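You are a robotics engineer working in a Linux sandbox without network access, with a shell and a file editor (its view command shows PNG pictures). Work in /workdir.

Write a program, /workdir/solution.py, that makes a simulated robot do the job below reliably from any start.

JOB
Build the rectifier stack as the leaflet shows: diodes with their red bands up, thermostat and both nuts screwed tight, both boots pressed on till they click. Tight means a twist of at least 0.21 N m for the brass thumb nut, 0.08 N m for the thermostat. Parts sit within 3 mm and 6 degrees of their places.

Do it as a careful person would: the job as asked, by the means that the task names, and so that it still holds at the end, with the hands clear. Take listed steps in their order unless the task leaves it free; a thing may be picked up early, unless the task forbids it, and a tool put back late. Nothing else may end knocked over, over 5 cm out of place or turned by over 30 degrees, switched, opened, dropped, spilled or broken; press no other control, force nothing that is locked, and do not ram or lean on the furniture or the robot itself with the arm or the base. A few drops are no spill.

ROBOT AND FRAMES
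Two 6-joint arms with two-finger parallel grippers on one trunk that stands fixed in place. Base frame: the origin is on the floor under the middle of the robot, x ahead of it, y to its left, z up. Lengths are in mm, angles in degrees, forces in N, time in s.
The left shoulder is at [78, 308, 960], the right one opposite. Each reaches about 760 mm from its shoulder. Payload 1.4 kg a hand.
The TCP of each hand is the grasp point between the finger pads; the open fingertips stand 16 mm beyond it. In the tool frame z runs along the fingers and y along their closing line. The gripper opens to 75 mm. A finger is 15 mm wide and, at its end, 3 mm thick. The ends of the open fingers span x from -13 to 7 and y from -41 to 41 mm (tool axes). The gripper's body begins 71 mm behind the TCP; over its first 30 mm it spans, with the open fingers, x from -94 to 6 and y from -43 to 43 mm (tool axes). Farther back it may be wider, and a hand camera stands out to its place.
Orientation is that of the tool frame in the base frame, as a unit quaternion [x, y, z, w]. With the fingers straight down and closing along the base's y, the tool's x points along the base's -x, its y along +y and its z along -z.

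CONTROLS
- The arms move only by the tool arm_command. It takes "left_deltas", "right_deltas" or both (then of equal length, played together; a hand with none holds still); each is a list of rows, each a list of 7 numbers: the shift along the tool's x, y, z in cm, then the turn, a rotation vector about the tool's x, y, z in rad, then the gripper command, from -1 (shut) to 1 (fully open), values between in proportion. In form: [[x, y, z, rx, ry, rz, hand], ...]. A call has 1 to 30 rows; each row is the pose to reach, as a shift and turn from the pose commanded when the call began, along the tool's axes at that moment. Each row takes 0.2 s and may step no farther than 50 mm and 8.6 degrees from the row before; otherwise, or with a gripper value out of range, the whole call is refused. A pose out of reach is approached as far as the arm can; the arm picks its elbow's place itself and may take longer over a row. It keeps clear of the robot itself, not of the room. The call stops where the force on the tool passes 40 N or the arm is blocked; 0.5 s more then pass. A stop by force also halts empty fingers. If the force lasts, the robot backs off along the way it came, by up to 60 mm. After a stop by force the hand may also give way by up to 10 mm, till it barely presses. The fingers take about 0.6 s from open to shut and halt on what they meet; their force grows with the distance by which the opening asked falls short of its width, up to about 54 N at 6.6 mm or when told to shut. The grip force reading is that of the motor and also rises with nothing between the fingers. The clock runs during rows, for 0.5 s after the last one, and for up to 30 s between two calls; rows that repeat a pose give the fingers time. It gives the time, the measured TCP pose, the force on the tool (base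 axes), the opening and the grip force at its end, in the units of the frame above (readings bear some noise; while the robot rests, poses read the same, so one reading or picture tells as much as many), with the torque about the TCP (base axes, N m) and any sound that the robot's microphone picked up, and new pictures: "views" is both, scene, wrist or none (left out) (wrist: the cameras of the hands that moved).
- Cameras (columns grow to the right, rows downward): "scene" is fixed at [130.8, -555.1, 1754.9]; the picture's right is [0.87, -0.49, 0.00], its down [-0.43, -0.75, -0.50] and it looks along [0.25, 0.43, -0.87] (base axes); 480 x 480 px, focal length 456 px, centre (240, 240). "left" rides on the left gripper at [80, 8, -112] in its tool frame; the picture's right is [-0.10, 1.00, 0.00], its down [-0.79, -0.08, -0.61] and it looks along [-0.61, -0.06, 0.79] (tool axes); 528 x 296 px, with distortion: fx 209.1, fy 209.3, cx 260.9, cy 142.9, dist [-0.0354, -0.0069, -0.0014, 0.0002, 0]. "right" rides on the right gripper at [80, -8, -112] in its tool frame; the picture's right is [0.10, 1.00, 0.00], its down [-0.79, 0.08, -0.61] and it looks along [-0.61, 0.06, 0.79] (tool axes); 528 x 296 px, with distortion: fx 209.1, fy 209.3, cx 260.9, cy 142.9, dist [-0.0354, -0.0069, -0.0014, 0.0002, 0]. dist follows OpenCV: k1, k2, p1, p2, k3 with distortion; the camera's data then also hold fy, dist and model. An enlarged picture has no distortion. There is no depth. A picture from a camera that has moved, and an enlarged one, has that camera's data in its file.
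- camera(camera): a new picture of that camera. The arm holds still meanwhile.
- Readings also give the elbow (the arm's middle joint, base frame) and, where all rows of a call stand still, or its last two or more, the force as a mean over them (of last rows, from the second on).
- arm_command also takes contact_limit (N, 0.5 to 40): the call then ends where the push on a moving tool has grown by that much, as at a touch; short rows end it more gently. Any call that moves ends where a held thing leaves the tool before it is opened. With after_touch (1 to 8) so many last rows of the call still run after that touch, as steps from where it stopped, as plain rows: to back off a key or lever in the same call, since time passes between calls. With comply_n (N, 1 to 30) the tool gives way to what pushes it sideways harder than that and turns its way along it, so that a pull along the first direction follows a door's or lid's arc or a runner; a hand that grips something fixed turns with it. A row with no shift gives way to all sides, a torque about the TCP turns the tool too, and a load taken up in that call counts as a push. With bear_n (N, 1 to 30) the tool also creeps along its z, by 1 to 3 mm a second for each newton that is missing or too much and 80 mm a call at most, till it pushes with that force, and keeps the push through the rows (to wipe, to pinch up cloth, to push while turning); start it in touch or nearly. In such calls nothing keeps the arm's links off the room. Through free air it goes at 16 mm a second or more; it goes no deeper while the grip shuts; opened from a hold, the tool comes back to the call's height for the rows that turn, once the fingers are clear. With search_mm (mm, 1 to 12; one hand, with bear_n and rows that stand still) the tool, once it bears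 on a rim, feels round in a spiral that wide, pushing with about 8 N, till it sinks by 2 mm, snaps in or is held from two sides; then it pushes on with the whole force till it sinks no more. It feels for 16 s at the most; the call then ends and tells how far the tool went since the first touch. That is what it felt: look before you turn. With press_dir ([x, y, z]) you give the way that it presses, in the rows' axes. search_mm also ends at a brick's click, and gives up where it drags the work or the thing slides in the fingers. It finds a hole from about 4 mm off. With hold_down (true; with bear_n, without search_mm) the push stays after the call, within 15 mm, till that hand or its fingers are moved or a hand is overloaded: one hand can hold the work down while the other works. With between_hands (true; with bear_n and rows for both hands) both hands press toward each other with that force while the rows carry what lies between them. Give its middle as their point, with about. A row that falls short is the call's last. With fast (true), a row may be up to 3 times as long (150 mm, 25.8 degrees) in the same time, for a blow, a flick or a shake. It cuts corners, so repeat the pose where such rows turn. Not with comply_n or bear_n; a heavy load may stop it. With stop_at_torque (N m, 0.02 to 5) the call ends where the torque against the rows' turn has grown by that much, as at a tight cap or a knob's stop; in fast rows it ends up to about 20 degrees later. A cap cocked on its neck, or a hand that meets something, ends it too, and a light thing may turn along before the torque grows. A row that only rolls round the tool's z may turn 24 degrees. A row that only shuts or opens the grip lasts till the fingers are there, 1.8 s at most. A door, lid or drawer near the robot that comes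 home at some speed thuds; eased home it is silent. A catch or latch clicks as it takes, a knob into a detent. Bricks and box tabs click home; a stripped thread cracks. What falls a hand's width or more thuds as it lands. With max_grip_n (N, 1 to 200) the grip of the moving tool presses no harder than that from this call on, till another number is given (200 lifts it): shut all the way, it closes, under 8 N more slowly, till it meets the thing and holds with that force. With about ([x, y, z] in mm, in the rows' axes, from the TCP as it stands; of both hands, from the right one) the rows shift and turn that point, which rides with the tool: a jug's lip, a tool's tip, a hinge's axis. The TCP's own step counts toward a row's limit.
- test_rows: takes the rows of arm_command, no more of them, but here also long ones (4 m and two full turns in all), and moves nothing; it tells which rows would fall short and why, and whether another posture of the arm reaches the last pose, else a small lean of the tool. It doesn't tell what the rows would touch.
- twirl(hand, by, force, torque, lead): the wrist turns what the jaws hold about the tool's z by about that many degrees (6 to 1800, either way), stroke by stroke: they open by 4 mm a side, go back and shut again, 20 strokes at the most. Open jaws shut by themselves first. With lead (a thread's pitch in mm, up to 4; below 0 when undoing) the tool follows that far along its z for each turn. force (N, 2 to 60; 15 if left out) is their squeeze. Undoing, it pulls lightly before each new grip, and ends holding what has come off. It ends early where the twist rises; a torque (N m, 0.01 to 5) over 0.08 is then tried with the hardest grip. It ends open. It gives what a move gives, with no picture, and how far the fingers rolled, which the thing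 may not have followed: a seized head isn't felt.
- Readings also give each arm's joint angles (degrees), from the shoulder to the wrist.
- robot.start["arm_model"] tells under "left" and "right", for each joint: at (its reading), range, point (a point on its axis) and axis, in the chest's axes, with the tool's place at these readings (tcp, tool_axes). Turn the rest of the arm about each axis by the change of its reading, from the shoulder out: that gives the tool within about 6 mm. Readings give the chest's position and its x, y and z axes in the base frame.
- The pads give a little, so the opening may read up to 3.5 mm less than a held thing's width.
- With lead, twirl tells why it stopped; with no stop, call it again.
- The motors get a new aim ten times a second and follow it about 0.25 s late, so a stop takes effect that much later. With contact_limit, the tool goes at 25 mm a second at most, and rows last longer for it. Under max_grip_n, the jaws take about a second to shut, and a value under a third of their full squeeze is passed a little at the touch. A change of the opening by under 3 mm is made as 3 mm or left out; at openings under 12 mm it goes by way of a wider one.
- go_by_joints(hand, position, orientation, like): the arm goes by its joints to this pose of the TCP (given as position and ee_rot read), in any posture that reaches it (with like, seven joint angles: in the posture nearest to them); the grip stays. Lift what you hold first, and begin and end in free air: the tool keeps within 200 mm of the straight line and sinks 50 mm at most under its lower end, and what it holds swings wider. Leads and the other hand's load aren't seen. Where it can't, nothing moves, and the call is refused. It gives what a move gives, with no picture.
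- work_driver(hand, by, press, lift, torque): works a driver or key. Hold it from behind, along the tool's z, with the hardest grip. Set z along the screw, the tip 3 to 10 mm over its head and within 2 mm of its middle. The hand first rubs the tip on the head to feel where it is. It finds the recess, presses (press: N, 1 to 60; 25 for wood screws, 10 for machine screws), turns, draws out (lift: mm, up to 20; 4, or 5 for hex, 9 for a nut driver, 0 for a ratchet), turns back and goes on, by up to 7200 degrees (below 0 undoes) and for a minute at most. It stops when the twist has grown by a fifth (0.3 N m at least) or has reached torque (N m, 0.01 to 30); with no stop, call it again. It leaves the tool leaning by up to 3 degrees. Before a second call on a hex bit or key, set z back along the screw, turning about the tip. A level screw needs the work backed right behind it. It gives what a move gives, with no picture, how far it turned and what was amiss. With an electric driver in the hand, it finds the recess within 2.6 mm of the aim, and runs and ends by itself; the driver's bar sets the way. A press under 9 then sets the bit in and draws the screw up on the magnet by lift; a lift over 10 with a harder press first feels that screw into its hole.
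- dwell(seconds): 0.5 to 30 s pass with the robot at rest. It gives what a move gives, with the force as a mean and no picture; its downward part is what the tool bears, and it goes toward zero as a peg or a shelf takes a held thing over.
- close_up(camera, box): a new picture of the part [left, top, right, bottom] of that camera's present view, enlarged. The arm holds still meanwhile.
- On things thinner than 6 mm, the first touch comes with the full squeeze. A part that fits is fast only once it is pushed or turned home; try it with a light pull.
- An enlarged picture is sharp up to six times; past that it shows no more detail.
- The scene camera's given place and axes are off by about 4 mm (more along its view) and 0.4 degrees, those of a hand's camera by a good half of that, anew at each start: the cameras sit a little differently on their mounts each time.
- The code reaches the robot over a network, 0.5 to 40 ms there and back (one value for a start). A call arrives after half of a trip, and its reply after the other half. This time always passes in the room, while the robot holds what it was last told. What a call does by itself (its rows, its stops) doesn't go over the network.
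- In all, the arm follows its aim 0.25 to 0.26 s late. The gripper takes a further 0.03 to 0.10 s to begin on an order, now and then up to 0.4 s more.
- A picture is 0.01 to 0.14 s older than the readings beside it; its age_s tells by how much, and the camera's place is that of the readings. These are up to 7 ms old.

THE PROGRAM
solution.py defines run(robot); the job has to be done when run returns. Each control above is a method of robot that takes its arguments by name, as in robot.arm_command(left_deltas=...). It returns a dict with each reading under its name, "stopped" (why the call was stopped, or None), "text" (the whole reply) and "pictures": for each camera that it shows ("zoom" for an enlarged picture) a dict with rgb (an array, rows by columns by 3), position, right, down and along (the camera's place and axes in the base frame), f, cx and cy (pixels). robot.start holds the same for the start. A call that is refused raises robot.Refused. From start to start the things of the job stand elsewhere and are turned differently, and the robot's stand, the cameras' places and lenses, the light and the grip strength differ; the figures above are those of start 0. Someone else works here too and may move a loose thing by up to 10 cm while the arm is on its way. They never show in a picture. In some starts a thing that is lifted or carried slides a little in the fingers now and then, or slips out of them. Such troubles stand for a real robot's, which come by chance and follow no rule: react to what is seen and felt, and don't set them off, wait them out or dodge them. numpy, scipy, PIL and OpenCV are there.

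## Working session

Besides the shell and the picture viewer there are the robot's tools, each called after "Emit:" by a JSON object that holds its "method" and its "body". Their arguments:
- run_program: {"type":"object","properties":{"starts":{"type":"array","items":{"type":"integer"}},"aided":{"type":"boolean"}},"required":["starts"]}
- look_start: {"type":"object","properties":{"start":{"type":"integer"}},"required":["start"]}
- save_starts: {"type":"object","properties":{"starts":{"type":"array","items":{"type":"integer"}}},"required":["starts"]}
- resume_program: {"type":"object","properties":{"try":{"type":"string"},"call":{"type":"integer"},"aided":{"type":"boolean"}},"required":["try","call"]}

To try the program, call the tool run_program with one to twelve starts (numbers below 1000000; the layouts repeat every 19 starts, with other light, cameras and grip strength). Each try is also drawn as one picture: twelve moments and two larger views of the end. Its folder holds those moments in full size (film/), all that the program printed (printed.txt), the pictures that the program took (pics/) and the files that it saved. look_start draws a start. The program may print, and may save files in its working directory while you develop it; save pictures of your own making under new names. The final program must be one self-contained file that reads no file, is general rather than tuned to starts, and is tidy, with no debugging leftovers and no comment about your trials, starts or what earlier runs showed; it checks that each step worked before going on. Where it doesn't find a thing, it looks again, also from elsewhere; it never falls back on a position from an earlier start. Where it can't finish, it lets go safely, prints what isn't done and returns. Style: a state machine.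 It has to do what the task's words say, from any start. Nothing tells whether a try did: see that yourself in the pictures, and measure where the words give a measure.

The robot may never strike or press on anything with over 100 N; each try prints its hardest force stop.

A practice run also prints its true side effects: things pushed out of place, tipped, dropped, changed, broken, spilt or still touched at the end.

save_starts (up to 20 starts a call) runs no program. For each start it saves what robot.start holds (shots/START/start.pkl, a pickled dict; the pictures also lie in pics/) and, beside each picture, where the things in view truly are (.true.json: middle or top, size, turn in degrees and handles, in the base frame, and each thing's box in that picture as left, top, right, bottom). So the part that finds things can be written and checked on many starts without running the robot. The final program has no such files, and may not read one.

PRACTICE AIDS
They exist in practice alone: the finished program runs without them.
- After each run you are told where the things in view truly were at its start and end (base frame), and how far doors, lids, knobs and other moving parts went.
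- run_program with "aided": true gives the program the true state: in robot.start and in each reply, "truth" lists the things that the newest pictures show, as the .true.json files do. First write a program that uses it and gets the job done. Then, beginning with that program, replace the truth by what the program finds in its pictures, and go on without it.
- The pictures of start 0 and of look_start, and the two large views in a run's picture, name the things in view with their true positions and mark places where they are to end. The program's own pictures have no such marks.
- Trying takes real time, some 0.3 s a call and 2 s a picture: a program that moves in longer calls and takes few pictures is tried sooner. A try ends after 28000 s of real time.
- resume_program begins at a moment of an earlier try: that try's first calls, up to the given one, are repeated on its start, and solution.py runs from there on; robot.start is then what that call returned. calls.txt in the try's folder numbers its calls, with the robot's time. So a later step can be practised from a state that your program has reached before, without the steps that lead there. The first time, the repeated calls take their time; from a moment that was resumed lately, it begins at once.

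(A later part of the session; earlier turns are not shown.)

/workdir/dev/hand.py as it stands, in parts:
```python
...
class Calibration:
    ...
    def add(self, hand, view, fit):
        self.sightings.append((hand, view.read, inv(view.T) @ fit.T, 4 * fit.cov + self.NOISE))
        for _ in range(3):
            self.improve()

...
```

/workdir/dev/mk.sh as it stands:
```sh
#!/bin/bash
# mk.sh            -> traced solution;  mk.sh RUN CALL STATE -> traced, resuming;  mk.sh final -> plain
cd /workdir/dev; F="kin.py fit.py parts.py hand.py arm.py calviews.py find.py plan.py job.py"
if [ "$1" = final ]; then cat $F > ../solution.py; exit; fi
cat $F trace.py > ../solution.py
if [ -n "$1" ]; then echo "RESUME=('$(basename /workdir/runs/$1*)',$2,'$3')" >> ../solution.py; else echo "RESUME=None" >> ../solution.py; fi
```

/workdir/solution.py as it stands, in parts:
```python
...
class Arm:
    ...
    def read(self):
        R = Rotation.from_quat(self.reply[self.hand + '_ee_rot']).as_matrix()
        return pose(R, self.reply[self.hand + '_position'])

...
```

View /tmp/a.png

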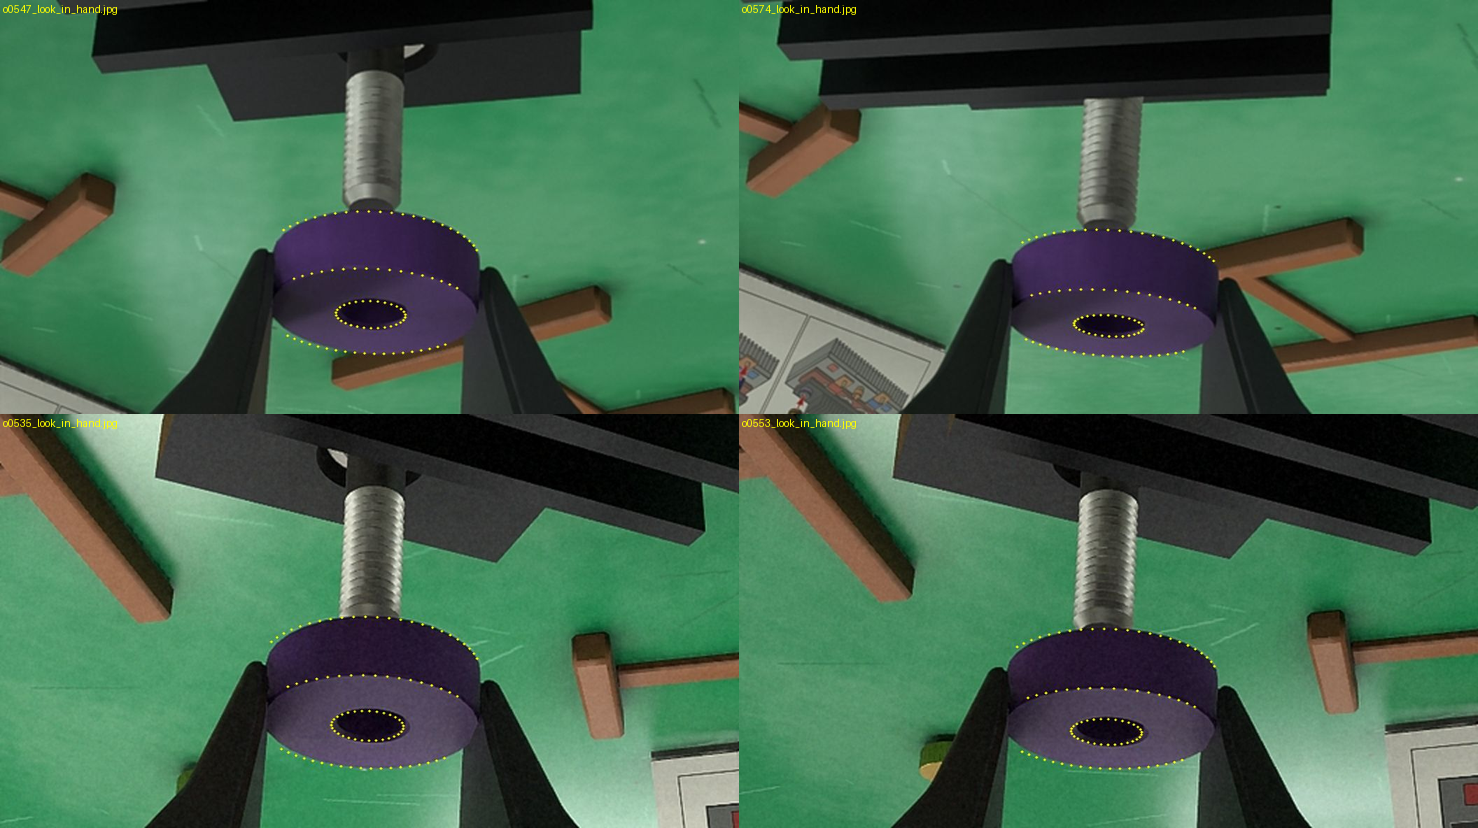

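```bash
cd /workdir/dev; ./mk.sh final; python3 - <<'E'
import ast,re,collections
s=open('/workdir/solution.py').read(); t=ast.parse(s)
words=collections.Counter(re.findall(r'[A-Za-z_]\w*',s))
defs=set()
for n in ast.walk(t):
    if isinstance(n,(ast.FunctionDef,ast.ClassDef)): defs.add(n.name)
    elif isinstance(n,ast.Name) and isinstance(n.ctx,ast.Store): defs.add(n.id)
    elif isinstance(n,ast.Attribute) and isinstance(n.ctx,ast.Store): defs.add(n.attr)
    elif isinstance(n,ast.alias): defs.add(n.asname or n.name)
    elif isinstance(n,ast.arg): defs.add(n.arg)
print('once:',sorted(d for d in defs if words[d]<2))
for f in ast.walk(t):
    if isinstance(f,ast.FunctionDef):
        st={n.id for n in ast.walk(f) if isinstance(n,ast.Name) and isinstance(n.ctx,ast.Store)}|{a.arg for a in f.args.args}
        ld={n.id for n in ast.walk(f) if isinstance(n,ast.Name) and isinstance(n.ctx,ast.Load)}
        u=st-ld-{'_','self'}
        if u: print(f.name,u)
attrs_s={n.attr for n in ast.walk(t) if isinstance(n,ast.Attribute) and isinstance(n.ctx,ast.Store)}
attrs_l={n.attr for n in ast.walk(t) if isinstance(n,ast.Attribute) and isinstance(n.ctx,ast.Load)}
print('attrs never read',attrs_s-attrs_l)
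L=s.split('\n'); print(len(L),'lines; >120:',sum(len(l)>120 for l in L),'>130:',sum(len(l)>130 for l in L),'>140:',sum(len(l)>140 for l in L))
E
sed -n 1,58p kin.py; cat calviews.py; cat hand.py
```

```text
once: ['calibrate', 'choose_part', 'insert', 'inspect', 'press', 'put_back', 'set_down', 'site_base', 'tow']
attrs never read set()
2957 lines; >120: 87 >130: 28 >140: 5
import copy
from collections import Counter
from enum import Enum, auto
from functools import partial
from itertools import product

import cv2
import numpy as np
from scipy.spatial.transform import Rotation

# ---------------------------------------------------------------- geometry

AHEAD, UP = np.array([1.0, 0.0, 0.0]), np.array([0.0, 0.0, 1.0])
TABLE_Z = 730.0


def unit(v):
    v = np.asarray(v, float)
    return v / np.linalg.norm(v)


def ramp(x, a, b):
    return np.clip((x - a) / (b - a), 0, 1)


def rot(vec):
    """The matrices of rotation vectors."""
    vec = np.asarray(vec, float)
    turns = np.linalg.norm(vec, axis=-1)[..., None, None] / np.pi
    K = vec[..., [[0, 2, 1], [2, 0, 0], [1, 0, 0]]] * [[0, -1, 1], [1, 0, -1], [-1, 1, 0]]
    return np.eye(3) + np.sinc(turns) * K + np.sinc(turns / 2) ** 2 / 2 * K @ K


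def rotvec(R):
    return Rotation.from_matrix(R).as_rotvec()


def rot_z(a):
    c, s = np.cos(a), np.sin(a)
    return np.array([[c, -s, 0], [s, c, 0], [0, 0, 1.0]])


def rot_y(a):
    c, s = np.cos(a), np.sin(a)
    return np.array([[c, 0, s], [0, 1.0, 0], [-s, 0, c]])


def rot_x(a):
    c, s = np.cos(a), np.sin(a)
    return np.array([[1.0, 0, 0], [0, c, -s], [0, s, c]])


def pose(R=None, p=(0, 0, 0)):
    R = np.eye(3) if R is None else R
    T = np.zeros(np.broadcast_shapes(R.shape[:-2], np.shape(p)[:-1]) + (4, 4))
    T[..., :3, :3], T[..., :3, 3], T[..., 3, 3] = R, p, 1
    return T



def base_view_poses(arm, base, rng):
    """Tool poses, well above everything, from which the camera sees most of the base's top."""
    top = apply(base, [0, 0, PLATE_Z])
    marks = apply(base, [(x, y, PLATE_Z) for x in np.linspace(-120, 120, 7) for y in (-70, -25, 25, 70)])
    bearing = np.arctan2(*(top - arm_base(arm.hand))[1::-1])
    found = []
    for _ in range(2500):
        R = tool_rot(bearing + rng.uniform(-1.9, 1.9), rng.uniform(-0.45, 0.9), rng.uniform(-0.5, 0.5))
        ray = R @ arm.model.mount[:3, :3] @ unit([rng.uniform(-0.45, 0.45), rng.uniform(-0.42, -0.2), 1])
        distance = rng.uniform(230, 480)
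        T = pose(R, top - distance * ray - R @ arm.model.mount[:3, 3])
        x, y, z = T[:3, 3]
        if z < 895 or ray[2] > -0.5 or not 230 < x < 600 or y * arm.side < -160 or arm.model.slack(T) < 8:
            continue
        if apply(T, arm.model.mount[:3, 3])[2] < 950:
            continue
        c = apply(inv(T @ arm.model.mount), marks)
        u, v = c[:, 0] / c[:, 2], c[:, 1] / c[:, 2]
        seen = (np.abs(u) < 1.0) & (v > -0.6) & (v < 0.25) & (np.abs(u) > 0.6 * (v + 0.2))
        if seen.mean() > 0.85:
            blur = distance / 300 / -ray[2]
            found.append((T, np.diag((blur * np.r_[[0.4] * 3, np.radians([0.15] * 3)]) ** 2)))
        if len(found) == 90:
            break
    return found

# ---------------------------------------------------------------- the hand

FULL_GAP = 75.0
SWAYING_ELBOW, EASY_ELBOW, STRETCHED_ELBOW = np.radians([62, 35, 24])
PLATFORM = Shape().block(-400, 160, -445, 445, 795, 865)
DECK = Shape().block(-400, 150, -435, 435, 795, 860)


def camera_mount(hand):
    """The pose that the hand's camera is built to have in the tool frame."""
    s = SIDE[hand]
    along = unit([-0.609, -0.0596 * s, 0.7908])
    right = unit(np.cross([-0.787, -0.0772 * s, -0.612], along))
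    return pose(np.c_[right, np.cross(along, right), along], (79.6, 7.85 * s, -111.7 + 0.5 * s))


def hand_hulls(gap):
    """Convex pieces of the gripper (tool frame) for an opening."""
    profile = ((16.0, -5.5, 2.5), (-13.0, -34.0, 8.0), (-36.0, -56.0, 18.0), (-58.0, -78.0, 27.0))
    hulls = []
    for s in (-1, 1):
        cuts = [[(x, s * (gap / 2 + y), z) for x in (7.0, back) for y in (0, thick)] for z, back, thick in profile]
        hulls += [a + b for a, b in zip(cuts, cuts[1:])]
        hulls.append([(x, s * (gap / 2 + y), z) for x in (7, -94) for y in (-50, 27) for z in (-57, -72)])
    hulls.append([(x, y, z) for x in (7, -94) for y in (-48, 48) for z in (-68, -102)])
    return [np.array(h, float) for h in hulls]


def hand_balls(hand, gap):
    """Balls (x, y, z, radius; tool frame) that fill the fingers, the gripper, its camera and the wrist."""
    balls = []
    for s in (-1, 1):
        for z, r in ((14.5, 1.5), (11, 1.8), (7, 2.1), (2, 2.5), (-4, 3.1), (-11, 3.8), (-20, 5.4), (-32, 8), (-48, 11.5)):
            front, back = 6.5 - r, z - 21.5 + 1.4 * r
            for x in np.linspace(back, front, int(np.ceil((front - back) / (3.5 * r))) + 1):
                balls.append((x, s * (gap / 2 + r), z, r))
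        balls += [(x, s * (gap / 2 + 17), -64, 10) for x in (-3, -25, -47, -69, -85)]
    balls += [(x, y, -86, 20) for x in (-14, -44, -74) for y in (-26, 0, 26)]
    balls += [(-44, 0, -125, 34), (-44, 0, -172, 48)]
    balls += [(x, 8 * SIDE[hand], -116, r) for x, r in ((10, 7), (32, 7), (54, 7), (83, 16))]
    return np.array(balls, float)


def body_room(read, opening):
    """How much nearer to its own platform the robot would let the hand come, at poses as the motors read them."""
    half = opening / 2
    balls = np.array([(x, y, z, 17) for x in (-73, -4) for y in (-half - 28, half + 28) for z in (-46, -64)]
                     + [(-78, y, -88, 17) for y in (-26, 26)]
                     + [(85, 0, -126, 24), (-44, 0, -188, 32), (0, -half - 5, 16, 16), (0, half + 5, 16, 16)])
    return (PLATFORM.distance(apply_all(read, balls[:, :3])) - balls[:, 3]).min(-1)


def hand_mask(view, tool, gap, grow):
    """The pixels that the gripper hides; `tool` is its pose in the view's frame."""
    mask = np.zeros((view.height, view.width), np.uint8)
    for hull in hand_hulls(gap):
        px = view.project(apply(tool, hull))[0]
        cv2.fillConvexPoly(mask, cv2.convexHull(np.clip(px, -4000, 4000).round().astype(np.int32)), 1)
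    k = 2 * int(np.ceil(grow * view.f / 140)) + 1
    return cv2.dilate(mask, cv2.getStructuringElement(cv2.MORPH_ELLIPSE, (k, k))) > 0


# ------------------------------------------------------------- calibration


class ArmModel:
    """Where the camera and the fingers truly are for a pose that the motors read.

    The unknowns are six joint offsets, the sag of four joints under their load,
    the pose of the arm's foot and the pose of the camera on its mount.
    """

    USUAL = np.r_[np.zeros(6), 0.04, 0.05, 0.35, 0.8, 0, 0, 0, 0, -0.9, 0, np.zeros(6)]
    DOUBT = np.r_[0.8, 0.8, 0.8, 2.2, 2, 2.2, 0.05, 0.2, 0.4, 0.3, 5, 4, 4, 0.5, 0.7, 0.5, 2.5, 2.5, 3, 0.25, 0.25, 0.25]
    MASSES = np.array([0.0, 1.4, 1.0, 0.47, 0.4, 0.9])
    least_elbow = EASY_ELBOW

    def __init__(self, hand):
        self.hand = hand
        self.x = self.USUAL.copy()
        self.mount = camera_mount(hand)
        self.fingers = inv(self.mount)

    def loads(self, q):
        """Gravity's torque on each joint (N m)."""
        p, axes, T = map(np.array, arm_chain(self.hand, q))
        middles = np.array([p[1], (p[1] + p[2]) / 2, (p[2] + p[3]) / 2, p[4], p[5], apply(T, [-44, 0, -90])])
        mass = np.cumsum(self.MASSES[::-1])[::-1, None]
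        lever = np.cumsum((self.MASSES[:, None] * middles)[::-1], 0)[::-1] - mass * p
        return 0.00981 * (axes[:, 1] * lever[:, 0] - axes[:, 0] * lever[:, 1])

    def bend(self, q):
        return np.radians(self.x[:6] + np.r_[0, self.x[6:10], 0] * self.loads(q))

    def foot(self):
        return twist(np.eye(4), np.r_[self.x[10:13], np.radians(self.x[13:16])], arm_base(self.hand))

    def lens(self):
        return self.mount @ pose(rot(np.radians(self.x[19:22])), self.x[16:19])

    def camera(self, read):
        """The true pose of the camera for a tool pose as read."""
        q = solve_arm(self.hand, read)
        return self.foot() @ arm_chain(self.hand, q + self.bend(q))[2] @ self.lens()

    def tool(self, read):
        return self.camera(read) @ self.fingers

    def flange(self, tool):
        """The poses to solve the arm for, to have the fingers truly at `tool`."""
        return inv(self.foot()) @ tool @ inv(self.lens() @ self.fingers)

    def command(self, tool):
        """The pose to command, to have the fingers truly at `tool`; short of it where the elbow would get too straight."""
        q = solve_arm(self.hand, self.flange(tool))
        q = q - self.bend(q - self.bend(q))
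        return arm_chain(self.hand, q + max(self.least_elbow - q[2], 0) * np.array([0, -0.5, 1, -0.5, 0, 0]))[2]

    def nodded(self, tool, degrees):
        """A tool pose with the wrist bent down farther."""
        q = solve_arm(self.hand, self.command(tool))
        return self.tool(arm_chain(self.hand, q + np.radians([0, 0, 0, degrees, 0, 0]))[2])

    def slack(self, tool, opening=FULL_GAP):
        """Room left to the limits of the arm and to the robot's body at true tool poses (mm or degrees)."""
        q = solve_arm(self.hand, self.flange(tool)) - np.radians(self.x[:6])
        q_room = np.degrees(np.minimum(q - JOINT_LOW, JOINT_HIGH - q))
        q_room[..., 3] -= 8 * ramp(np.abs(q[..., 5]), 0.35, 1.05) * (q[..., 3] > 0)
        elbow = 2 * np.degrees(q[..., 2] - self.least_elbow) + 3
        body = body_room(arm_chain(self.hand, q)[2], opening) - 3
        return np.min([elbow, q_room.min(-1), body], 0)

    def sensitivity(self, read, point):
        """How a point that rides with the camera shifts and turns with each unknown."""
        q = solve_arm(self.hand, read)
        p, axes, T = map(np.array, arm_chain(self.hand, q + self.bend(q)))
        camera = T @ self.lens()

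        def turns(axis, origin):
            return np.radians(np.c_[np.cross(axis, point - origin), axis])

        joints = turns(axes, p)
        return np.vstack([joints, (joints * self.loads(q)[:, None])[1:5],
                          np.eye(3, 6), turns(np.eye(3), arm_base(self.hand)),
                          np.c_[camera[:3, :3].T, np.zeros((3, 3))], turns(camera[:3, :3].T, camera[:3, 3])]).T


class Calibration:
    """Estimates both arms' models, and the base's pose, from pictures of the base."""

    NOISE = np.diag(np.r_[[0.6] * 3, np.radians([0.13] * 3)] ** 2)

    def __init__(self, models, base):
        self.models, self.base, self.sightings = models, base, []
        self.n = len(ArmModel.USUAL)
        self.prior = np.diag(1 / np.r_[ArmModel.DOUBT, ArmModel.DOUBT, 60, 60, 0.3] ** 2)
        self.cov = np.linalg.inv(self.prior)

    def top(self):
        return apply(self.base, [0, 0, PLATE_Z])

    def slope(self, hand, read):
        """How the base's pose as seen, less its pose as assumed, changes with each unknown."""
        J = np.zeros((6, 2 * self.n + 3))
        first = self.n * list(SIDE).index(hand)
        J[:, first:first + self.n] = self.models[hand].sensitivity(read, self.top())
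        J[[0, 1, 5], [-3, -2, -1]] = -1
        return J

    def doubt(self, hand, read):
        """Standard deviations (mm, degrees) of where a picture from that pose will show the base."""
        J = self.slope(hand, read)
        return np.sqrt(np.diag(J @ self.cov @ J.T + self.NOISE)) * np.repeat([1, 180 / np.pi], 3)

    def gain(self, hand, read, noise):
        J = self.slope(hand, read)
        return np.linalg.slogdet(np.eye(6) + np.linalg.solve(noise + self.NOISE, J @ self.cov @ J.T))[1]

    def add(self, hand, view, fit):
        self.sightings.append((hand, view.read, inv(view.T) @ fit.T, 4 * fit.cov + self.NOISE))
        for _ in range(3):
            self.improve()

    def improve(self):
        H = self.prior.copy()
        g = self.prior @ np.concatenate([m.USUAL - m.x for m in self.models.values()] + [np.zeros(3)])
        for hand, read, seen, cov in self.sightings:
            T = self.models[hand].camera(read) @ seen
            error = np.r_[apply(T, [0, 0, PLATE_Z]) - self.top(), rotvec(T[:3, :3] @ self.base[:3, :3].T)]
            W = np.linalg.inv(cov)
            W = W / max(1.0, error @ W @ error / 25) ** (0.5 if len(self.sightings) < 6 else 1.0)
            J = self.slope(hand, read)
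            H += J.T @ W @ J
            g -= J.T @ W @ error
        self.cov = np.linalg.inv(H)
        step = self.cov @ g
        for k, model in enumerate(self.models.values()):
            model.x = model.x + step[k * self.n:(k + 1) * self.n]
        self.base = twist(self.base, np.array([step[-3], step[-2], 0, 0, 0, step[-1]]), self.top())


def finger_shape(gap):
    """The outline of both fingertips as the hand's camera sees it (tool frame)."""
    outer = ((6.5, 2.4, 15.6), (6.5, 2.95, 13.5), (6.5, 4.68, 4), (6.5, 6.42, -6), (6.5, 8.1, -14))
    back = ((5, -0.19, 16), (-5.5, -0.15, 16), (-13, -0.12, 8.5), (-25, 0.35, -4))
    end = ((6.5, 0.2, 15.15), (6.5, 1.0, 15.9), (6.5, 1.9, 16))
    shape = Shape()
    for s in (-1, 1):
        for chain in (outer, back, end):
            pts = [(x, s * (gap / 2 + y), z) for x, y, z in chain]
            shape.lines += list(zip(pts, pts[1:]))
    return shape
```

```bash
cd /workdir/dev; awk 'length>128 {print FILENAME":"FNR": "$0}' kin.py fit.py parts.py hand.py arm.py calviews.py find.py plan.py job.py; head -12 fit.py; head -30 find.py
```

```text
fit.py:107:             nearest = np.minimum(nearest, np.hypot(np.maximum(side, 0), np.maximum(end, 0)) + np.minimum(np.maximum(side, end), 0))
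fit.py:330:         fits += [refine(views, shape, guess, sigma, pivot, others, s) for s in best_moves(view, shape, guess, sigma, pivot, others, bred)]
arm.py:113:         """The tool poses on the way to a pose when each joint turns evenly; but the arm swings round only while it is drawn in."""
find.py:215:     """Like locate, with the part's tints. One fin looks like the next, so the upper heat sink is also tried whole fins farther."""
find.py:216:     fit = locate(views, kind.shape, guess, sigma, pivot, others, reach, trust=partial(tint_weight, views, kind, others), **options)
find.py:224:     fits = [refine(views, kind.shape, fit.T @ pose(None, (k * FIN_PITCH, 0, 0)), (1, 1, 1, 1, 1, 1), fit.pivot, others, reaches=(2, 2))
find.py:260:                if other.kind is not WASHER_REST and thing.middle[2] < max(other.middle[2] + other.kind.height / 2, TABLE_Z + 40))
find.py:274:                           if score > 0.2 and on_mat(frame[:3, 3]) and not overlaps(Thing(kind, frame @ look.rest), known + found)]
find.py:276:                 things = [fit_thing(views, kind, look, frame, tall, turns=turns) for frame in frames[:wanted[kind] + (4 if kind is WASHER or lenience[kind] else 2)]]
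plan.py:100:     BAR_REST: [spread_grip(11.2, 8, [(RAIL_X, y, 90, 0) for y in (-45, -25, 25, 45)] + [(RAIL_X, y, -90, 0) for y in (-45, -25, 25, 45)]
plan.py:118:     """The same way, but with the hand's and its load's balls kept near while the arm swings round: tall things stand farther out."""
plan.py:123:     return np.array([blend(A, B, t) for A, B in zip(inner, inner[1:]) for t in np.arange(0, apart(A, B)[0], 25) / max(apart(A, B)[0], 1)]
plan.py:167:         built = sorted((thing for thing in self.things if thing.built and thing.kind.radius is None), key=lambda thing: thing.T[2, 3])
plan.py:168:         return [TABLE_Z + PLATE_Z] + [top.T[2, 3] + box[5] for top in built[-1:] for box in top.kind.shape.boxes[:1 + (top.kind is COOLER)]]
plan.py:274:         cost[ok] = np.where((rooms[:, 0] > -0.6) & (rooms[:, 1] > 2.5), 0, np.inf) + (lean / easy_lean) ** 2 + 10 * askew[ok] ** 2 \
plan.py:275:             + 3 * ramp(spare, 16, 0) ** 2 + 0.3 * ramp(spare, 50, 0) + 3 * ramp(rooms[:, 1], 10, 2) ** 2 + 4 * ramp(rooms[:, 2], 5, 0) \
plan.py:278:             cost[ok] += 5 * np.exp(-((T - other)[:, :2, 3] ** 2).sum(1) / 1600 - ((T - other)[:, :3, :3] ** 2).sum((1, 2)) / 0.4)
plan.py:458:             rest = np.minimum(finish, np.where(carries, (table + (prices + onward)[:, None])[:relays].min(0, initial=np.inf), np.inf))
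plan.py:498:         tools = np.array([pinch(*(thing.middle - short * out)[:2], floor, heading + turn, lean) for short, floor, turn, lean in options])
plan.py:499:         costs = options[:, 0] + 4 * (options[:, 1] - low) / (top - low) + 3 * thing.lying * np.abs(tools[:, :3, 1] @ thing.T[:3, 2])
plan.py:531:         costs = sum(scene.hand_cost(arm, blend(rest.T, home, share) @ grasps, grip.opening, [rest], 25) for share in (0, 0.5, 1))
plan.py:556:     tools = np.array([pinch(max(x, 200), y, height, heading, lean) for heading in range(0, 360, 15) for lean in (-35, -20, -5, 10)])
plan.py:566:     tools = np.array([thing.T @ pinch(0, 0, thing.kind.height, heading, lean) for heading in range(0, 360, 15) for lean in (0, 10, 20)])
plan.py:675:                 way += towed(way[-1], side, shift + apply(base.T, [side * STUD_X, 0, 0]) - apply(way[-1], [side * STUD_X, 0, 0]))
job.py:6: BASE_CORNERS = np.r_[grid((-120, 120), (-70, 70), 0), grid((-120, 120), (-70, 70), PLATE_Z), grid((-STUD_X, STUD_X), (0,), STUD_TOP)]
job.py:169:         if fit.merit < 0.3 or doubtful and fit.merit * colour_score([view], part.look, settled(kind, fit.T), others) < 0.42 ** 2:
job.py:212:             wider = locate(views, shape, base.T, (6, 6, 2, 0.4, 0.4, 2), pivot, scene.others(base, *bars), 24, (0, -2, 2), bred=3)
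job.py:232:             fit = refine([close, wide], mate.kind.shape, frame @ mate.place, (0.8, 0.8, 0.5, 0.3, 0.3, 0.4), apply(frame, focus),
job.py:307:             if len(scene.of(thing.kind)) < thing.kind.count and all(apart(thing.T, other.T)[0] > 20 for other in scene.of(thing.kind)):
job.py:334:         after.things = [thing for thing in scene.things if thing.kind is not BASE] + [Thing(BASE, towed(scene.base.T, side, shift)[-1])]
job.py:335:         costs = [scene.hand_cost(arm, tools, STUD_GRIP.opening, [], 50) + after.hand_cost(arm, shifted(tools, shift), STUD_GRIP.opening, [], 50)
job.py:378:         options = sorted((thing for thing in self.scene.of(kind) if not thing.built), key=lambda thing: apart(thing.T, self.goal)[0])
job.py:382:         return State.SEARCH if self.part.on_rib and not self.scene.rests_under(self.part) and self.again('rest', 1) else State.PLAN
job.py:391:             carrying = partial(plan_move, goal=self.goal, lift=self.approach_rise(), banned=self.banned, stir=max(self.tries['plan'] - 5, 0))
job.py:484:             missed = missed or apart(arm.tool, shifted(tool, np.clip(over, min(height, 0), max(height, 0)) * UP))[0] > 4 + max(height, 0) / 2
job.py:488:         squeezes = (GENTLE_N,) + (firm,) * (move.purpose != 'drag') if part.kind.radius and (part.lying or move.purpose == 'drag') else (firm,)
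job.py:538:         turns = pose(rot(np.radians(np.arange(360))[:, None] * UP)) if near is not None and part.kind.radius else spins(part.kind)
job.py:695:             wide = max((locate_part([view], part.kind, shifted(goal, rise * UP), (1.5, 1.5, 5, 5, 5, 1), None, others, 30, bred=2)
job.py:766:             arm.play(back + back[-1:] * 4, [grip.width + 9] * (len(back) + 2) + [0, 0], fast=True, max_grip_n=SCREW_GRIP_N[kind])

# ------------------------------------------------------------------ shapes


class Shape:
    """Sharp edges and solids of a rigid thing, in its own frame (z up)."""

    def __init__(self):
        self.lines, self.rings, self.cones, self.boxes, self.drums = [], [], [], [], []

    def loop(self, corners, z):
        pts = [(x, y, z) for x, y in corners]

# ------------------------------------------------------------ finding parts

MAP_LOW, MAP_HIGH, MAP_CELL = np.array([140.0, -860.0]), np.array([900.0, 860.0]), 4.0


def colour_map(view, colour):
    """How well each pixel has the named colour, from 0 to 1."""
    if colour not in view.colours:
        h, s, v = cv2.split(cv2.cvtColor(view.smooth * view.arm.balance / 255, cv2.COLOR_RGB2HSV))

        def hue(middle, half, fade=5):
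            return ramp(np.abs((h - middle + 180) % 360 - 180), half + fade, half)

        def white():
            size = int(view.f / 12) | 1
            low = v * (1 - s)
            return ramp(s, 0.34, 0.22) * ramp(cv2.morphologyEx(low, cv2.MORPH_TOPHAT, np.ones((size, size))), 0.07, 0.25)

        match = {
            'green': lambda: hue(140, 25, 20) * ramp(s, 0.1, 0.25),
            'red': lambda: hue(1, 11) * ramp(s, 0.2, 0.36),
            'copper': lambda: np.maximum(hue(26, 9) * ramp(s, 0.4, 0.55), hue(42, 22) * ramp(v, 0.88, 0.96)),
            'orange': lambda: hue(25, 10) * ramp(s, 0.55, 0.68),
            'brass': lambda: hue(50, 13) * ramp(s + ramp(v, 0.85, 1) * 0.25, 0.25, 0.4),
            'blue': lambda: hue(222, 15, 10) * ramp(s, 0.35, 0.48),
            'purple': lambda: hue(273, 18, 10) * ramp(s, 0.18, 0.32),
            'steel': lambda: np.maximum(hue(228, 25, 25) * ramp(s, 0.55, 0.42), ramp(s, 0.28, 0.16)) * ramp(v, 0.08, 0.15),
            'grey': lambda: ramp(s, 0.24, 0.14) * ramp(v, 0.25, 0.38),
            'pale': lambda: ramp(s, 0.36, 0.22) * ramp(v, 0.15, 0.28),
```

```bash
cd /workdir/dev; sed -n 100,110p fit.py; sed -n 322,333p fit.py; sed -n 120,284p find.py
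```

```text
        nearest = np.full(pts.shape[:-1], np.inf)
        for box in np.array(self.boxes).reshape(-1, 2, 3):
            out = np.maximum(box[0] - pts, pts - box[1])
            nearest = np.minimum(nearest, np.linalg.norm(np.maximum(out, 0), axis=-1) + np.minimum(out.max(-1), 0))
        for x, y, r, z0, z1 in self.drums:
            side = np.hypot(pts[..., 0] - x, pts[..., 1] - y) - r
            end = np.maximum(z0 - pts[..., 2], pts[..., 2] - z1)
            nearest = np.minimum(nearest, np.hypot(np.maximum(side, 0), np.maximum(end, 0)) + np.minimum(np.maximum(side, end), 0))
        return nearest


        for score, shift in shifts:
            at = view.project(middle)[0]
            basis = np.r_[np.eye(3), np.cross(np.eye(3), middle - pivot)]
            J = ((view.project(middle + 0.01 * basis)[0] - at) / 0.01).T
            starts.append((score, base + doubt @ J.T @ np.linalg.solve(J @ doubt @ J.T + 0.01 * np.eye(2), shift)))
    starts = [s for _, s in sorted(starts, key=lambda s: -s[0])[:tries]] + [np.zeros(6)]
    fits = [refine(views, shape, guess, sigma, pivot, others, s, (8, 6, 4, 3, 2.5, 2, 2)) for s in starts]
    if bred:
        fits += [refine(views, shape, guess, sigma, pivot, others, s) for s in best_moves(view, shape, guess, sigma, pivot, others, bred)]
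    for fit in fits if trust else ():
        fit.share *= trust(fit.T)
    return max(fits, key=lambda f: f.merit)
        return self.T[2, 2] < 0.7

    @property
    def on_rib(self):
        return self.kind is WASHER and abs(self.T[2, 3] - TABLE_Z - REST_Z) < 5

    @property
    def middle(self):
        return apply(self.T, [0, 0, self.kind.height / 2])

    @property
    def look(self):
        return min(self.kind.looks, key=lambda look: abs(look.rest[2, 2] - self.T[2, 2]))

    @property
    def corners(self):
        return apply(self.T, np.vstack(self.kind.shape.hulls()))

    def beside(self, pts):
        """How far points are from the part as seen from above."""
        if self.kind.radius:
            size = np.hypot(self.kind.radius, self.kind.height / 2) if self.lying else self.kind.radius
            return np.linalg.norm(pts[..., :2] - self.middle[:2], axis=-1) - size
        local = apply(inv(self.T), pts * (1, 1, 0) + self.T[2, 3] * UP)
        return self.kind.shape.distance(local * (1, 1, 0) + 2 * UP)

    def clearance(self, pts):
        """How far points are from the part and from the space under it."""
        local = apply(inv(self.T), pts)
        if self.kind.radius is None:
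            local[..., 2] = np.maximum(local[..., 2], 2)
        return self.kind.shape.distance(local)


def settled(kind, T):
    """The same pose with a round part's spin taken out."""
    if kind.radius is None:
        return T
    axis = T[:3, 2]
    x = np.array([1.0, 0, 0]) if abs(axis[2]) > 0.7 else -UP
    x = unit(x - axis * (x @ axis))
    return pose(np.c_[x, np.cross(axis, x), axis], T[:3, 3])


def rested(kind, T, eye):
    """A fitted pose put onto what the part lies on, and how far above that the camera has it.

    A picture tells least of a small part's distance, so a steep line of sight takes up most of the difference.
    """
    low = Thing(kind, T).corners[:, 2].min() - TABLE_Z
    rise = min((low - floor for floor in (0, PLATE_Z) + (REST_Z,) * (kind is WASHER)), key=abs)
    if low > 0 and (abs(rise) > 5 or kind.radius is None):
        return settled(kind, T), 0.0
    ray = unit(T[:3, 3] - eye)
    slide = -rise * ray[2] * ray * bool(kind.radius)
    return settled(kind, shifted(T, slide - (rise + slide[2]) * UP)), rise + slide[2]


def colour_score(views, look, T, others=()):
    """How well the views show the look's colours on a part at pose T."""
    frame = T @ inv(look.rest)

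    def share(colour, marks):
        pts, values = apply(frame, marks), [0.4]
        for view in views:
            ok = view.shows(pts) & ~hidden(view.eye, pts, others)
            values += list(view.sample(view.project(pts)[0], colour_map(view, colour))[ok])
        return np.average(values, weights=[0.5] + [1] * (len(values) - 1))

    return look_score(look, share, frame[2, 3])


def tint_weight(views, kind, others, T):
    """From a half to 1, as the views show the tints of a part at pose T."""
    if not kind.tints:
        return 1.0
    pts, values = apply(T, np.vstack([circle(0.7 * kind.radius, z * kind.height) for z in (0.3, 0.6, 0.9)])), [0.15]
    for view in views:
        px = view.project(pts)[0]
        tinted = np.max([view.sample(px, colour_map(view, colour)) for colour in kind.tints], 0)
        values += list(tinted[view.shows(pts) & ~hidden(view.eye, pts, others)])
    return 0.5 + 0.5 * ramp(np.mean(values), 0.03, 0.28)


def covered(view, shape, T):
    """The pixels that a shape's solids cover."""
    cover = np.zeros((view.height, view.width), np.uint8)
    for hull in shape.hulls():
        px, depth = view.project(apply(T, hull))
        if depth.min() > 15:
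            cv2.fillConvexPoly(cover, cv2.convexHull(np.clip(16 * px, -1e5, 1e5).round().astype(np.int32)), 1, shift=4)
    return cover > 0


def locate_part(views, kind, guess, sigma, pivot=None, others=(), reach=25, **options):
    """Like locate, with the part's tints. One fin looks like the next, so the upper heat sink is also tried whole fins farther."""
    fit = locate(views, kind.shape, guess, sigma, pivot, others, reach, trust=partial(tint_weight, views, kind, others), **options)
    if kind is not COOLER or fit.share < 0.3 or sigma[0] < 1:
        return fit

    def worth(f):
        black = sum((colour_map(view, 'black') - 0.5)[covered(view, kind.shape, f.T) & ~view.blocked].sum() for view in views)
        return (f.share - 0.4) * f.count + black / 5

    fits = [refine(views, kind.shape, fit.T @ pose(None, (k * FIN_PITCH, 0, 0)), (1, 1, 1, 1, 1, 1), fit.pivot, others, reaches=(2, 2))
            for k in range(-2, 3)]
    return max(fits, key=worth)


def best_views(views, pts, others, count):
    """The views that show the points largest and from above."""
    def worth(view):
        ray = pts.mean(0) - view.eye
        seen = (view.shows(pts) & ~hidden(view.eye, pts, others)).mean()
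        return seen ** 2 * view.f / np.linalg.norm(ray) * np.sqrt(max(-unit(ray)[2], 0))

    ranked = sorted(((worth(view), k) for k, view in enumerate(views)), reverse=True)
    return [views[k] for w, k in ranked[:count] if w > 0.3 * ranked[0][0]]


def fit_thing(views, kind, look, frame, others, shift=5.0, turns=(0,)):
    """Fit a part that rests near `frame` in the look's way, from each of the turns about the vertical."""
    pts = apply(frame, np.vstack([look.halo * (0.7, 0.7, 1)] + [marks for _, marks in look.marks]))
    views = best_views(views, pts, others, 4)
    if not views:
        return None
    pivot = apply(frame @ look.rest, [0, 0, kind.height / 2])
    spin = 15 if look.rest[2, 2] < 0.5 else 4
    sigma = [shift, shift, look.lift + 1, look.tilt, look.tilt, spin]
    reach = int(np.clip(1.6 * shift * views[0].f / np.linalg.norm(pivot - views[0].eye), 4, 60))
    fits = [locate_part(views, kind, frame @ pose(rot_z(np.radians(turn))) @ look.rest, sigma, pivot, others, reach, tries=2)
            for turn in turns]
    fit = max(fits, key=lambda f: f.merit)
    T = rested(kind, fit.T, views[0].eye)[0]
    return Thing(kind, T, np.sqrt(max(fit.merit, 0) * colour_score(views, look, T, others)))


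def overlaps(thing, others):
    inner = thing.middle + np.r_[circle(0.5 * (thing.kind.radius or 20), 0, 4), [[0, 0, 0]]]
    return any((other.beside(inner) < 2).mean() > 0.5 for other in others
               if other.kind is not WASHER_REST and thing.middle[2] < max(other.middle[2] + other.kind.height / 2, TABLE_Z + 40))


def find_things(views, wanted, known, areas, on_mat, lenience):
    """Find the wanted parts ({kind: how many}) beside the known ones, in areas given by two corners and a floor."""
    found = []
    tall = [(thing.kind.shape, thing.T) for thing in known if thing.kind is BASE or thing.built]
    for long_parts in (True, False):
        kinds = [kind for kind, count in wanted.items() if count and (kind.radius is None) == long_parts]
        options = []
        for low, high, floor in areas if kinds else ():
            chart = Chart(views, low, high, 4 if long_parts else 2.5, tall, floor)
            for kind, look in ((kind, look) for kind in kinds for look in kind.looks):
                frames = [frame for score, frame in chart.candidates(look, 20)
                          if score > 0.2 and on_mat(frame[:3, 3]) and not overlaps(Thing(kind, frame @ look.rest), known + found)]
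                turns = (0, 60, 120, 180, 240, 300) if look.rest[2, 2] < 0.5 else (0,)
                things = [fit_thing(views, kind, look, frame, tall, turns=turns) for frame in frames[:wanted[kind] + (4 if kind is WASHER or lenience[kind] else 2)]]
                least = 0.42 if floor == TABLE_Z else 0.68 if kind in (BLUE_BOOT, RED_BOOT) else 0.52
                options += [thing for thing in things if thing and thing.quality > least - lenience[kind]]
        for thing in sorted(options, key=lambda thing: -thing.quality - 0.1 * thing.on_rib):
            if sum(other.kind is thing.kind for other in found) < wanted[thing.kind] and not overlaps(thing, known + found):
                found.append(thing)
    return found
```

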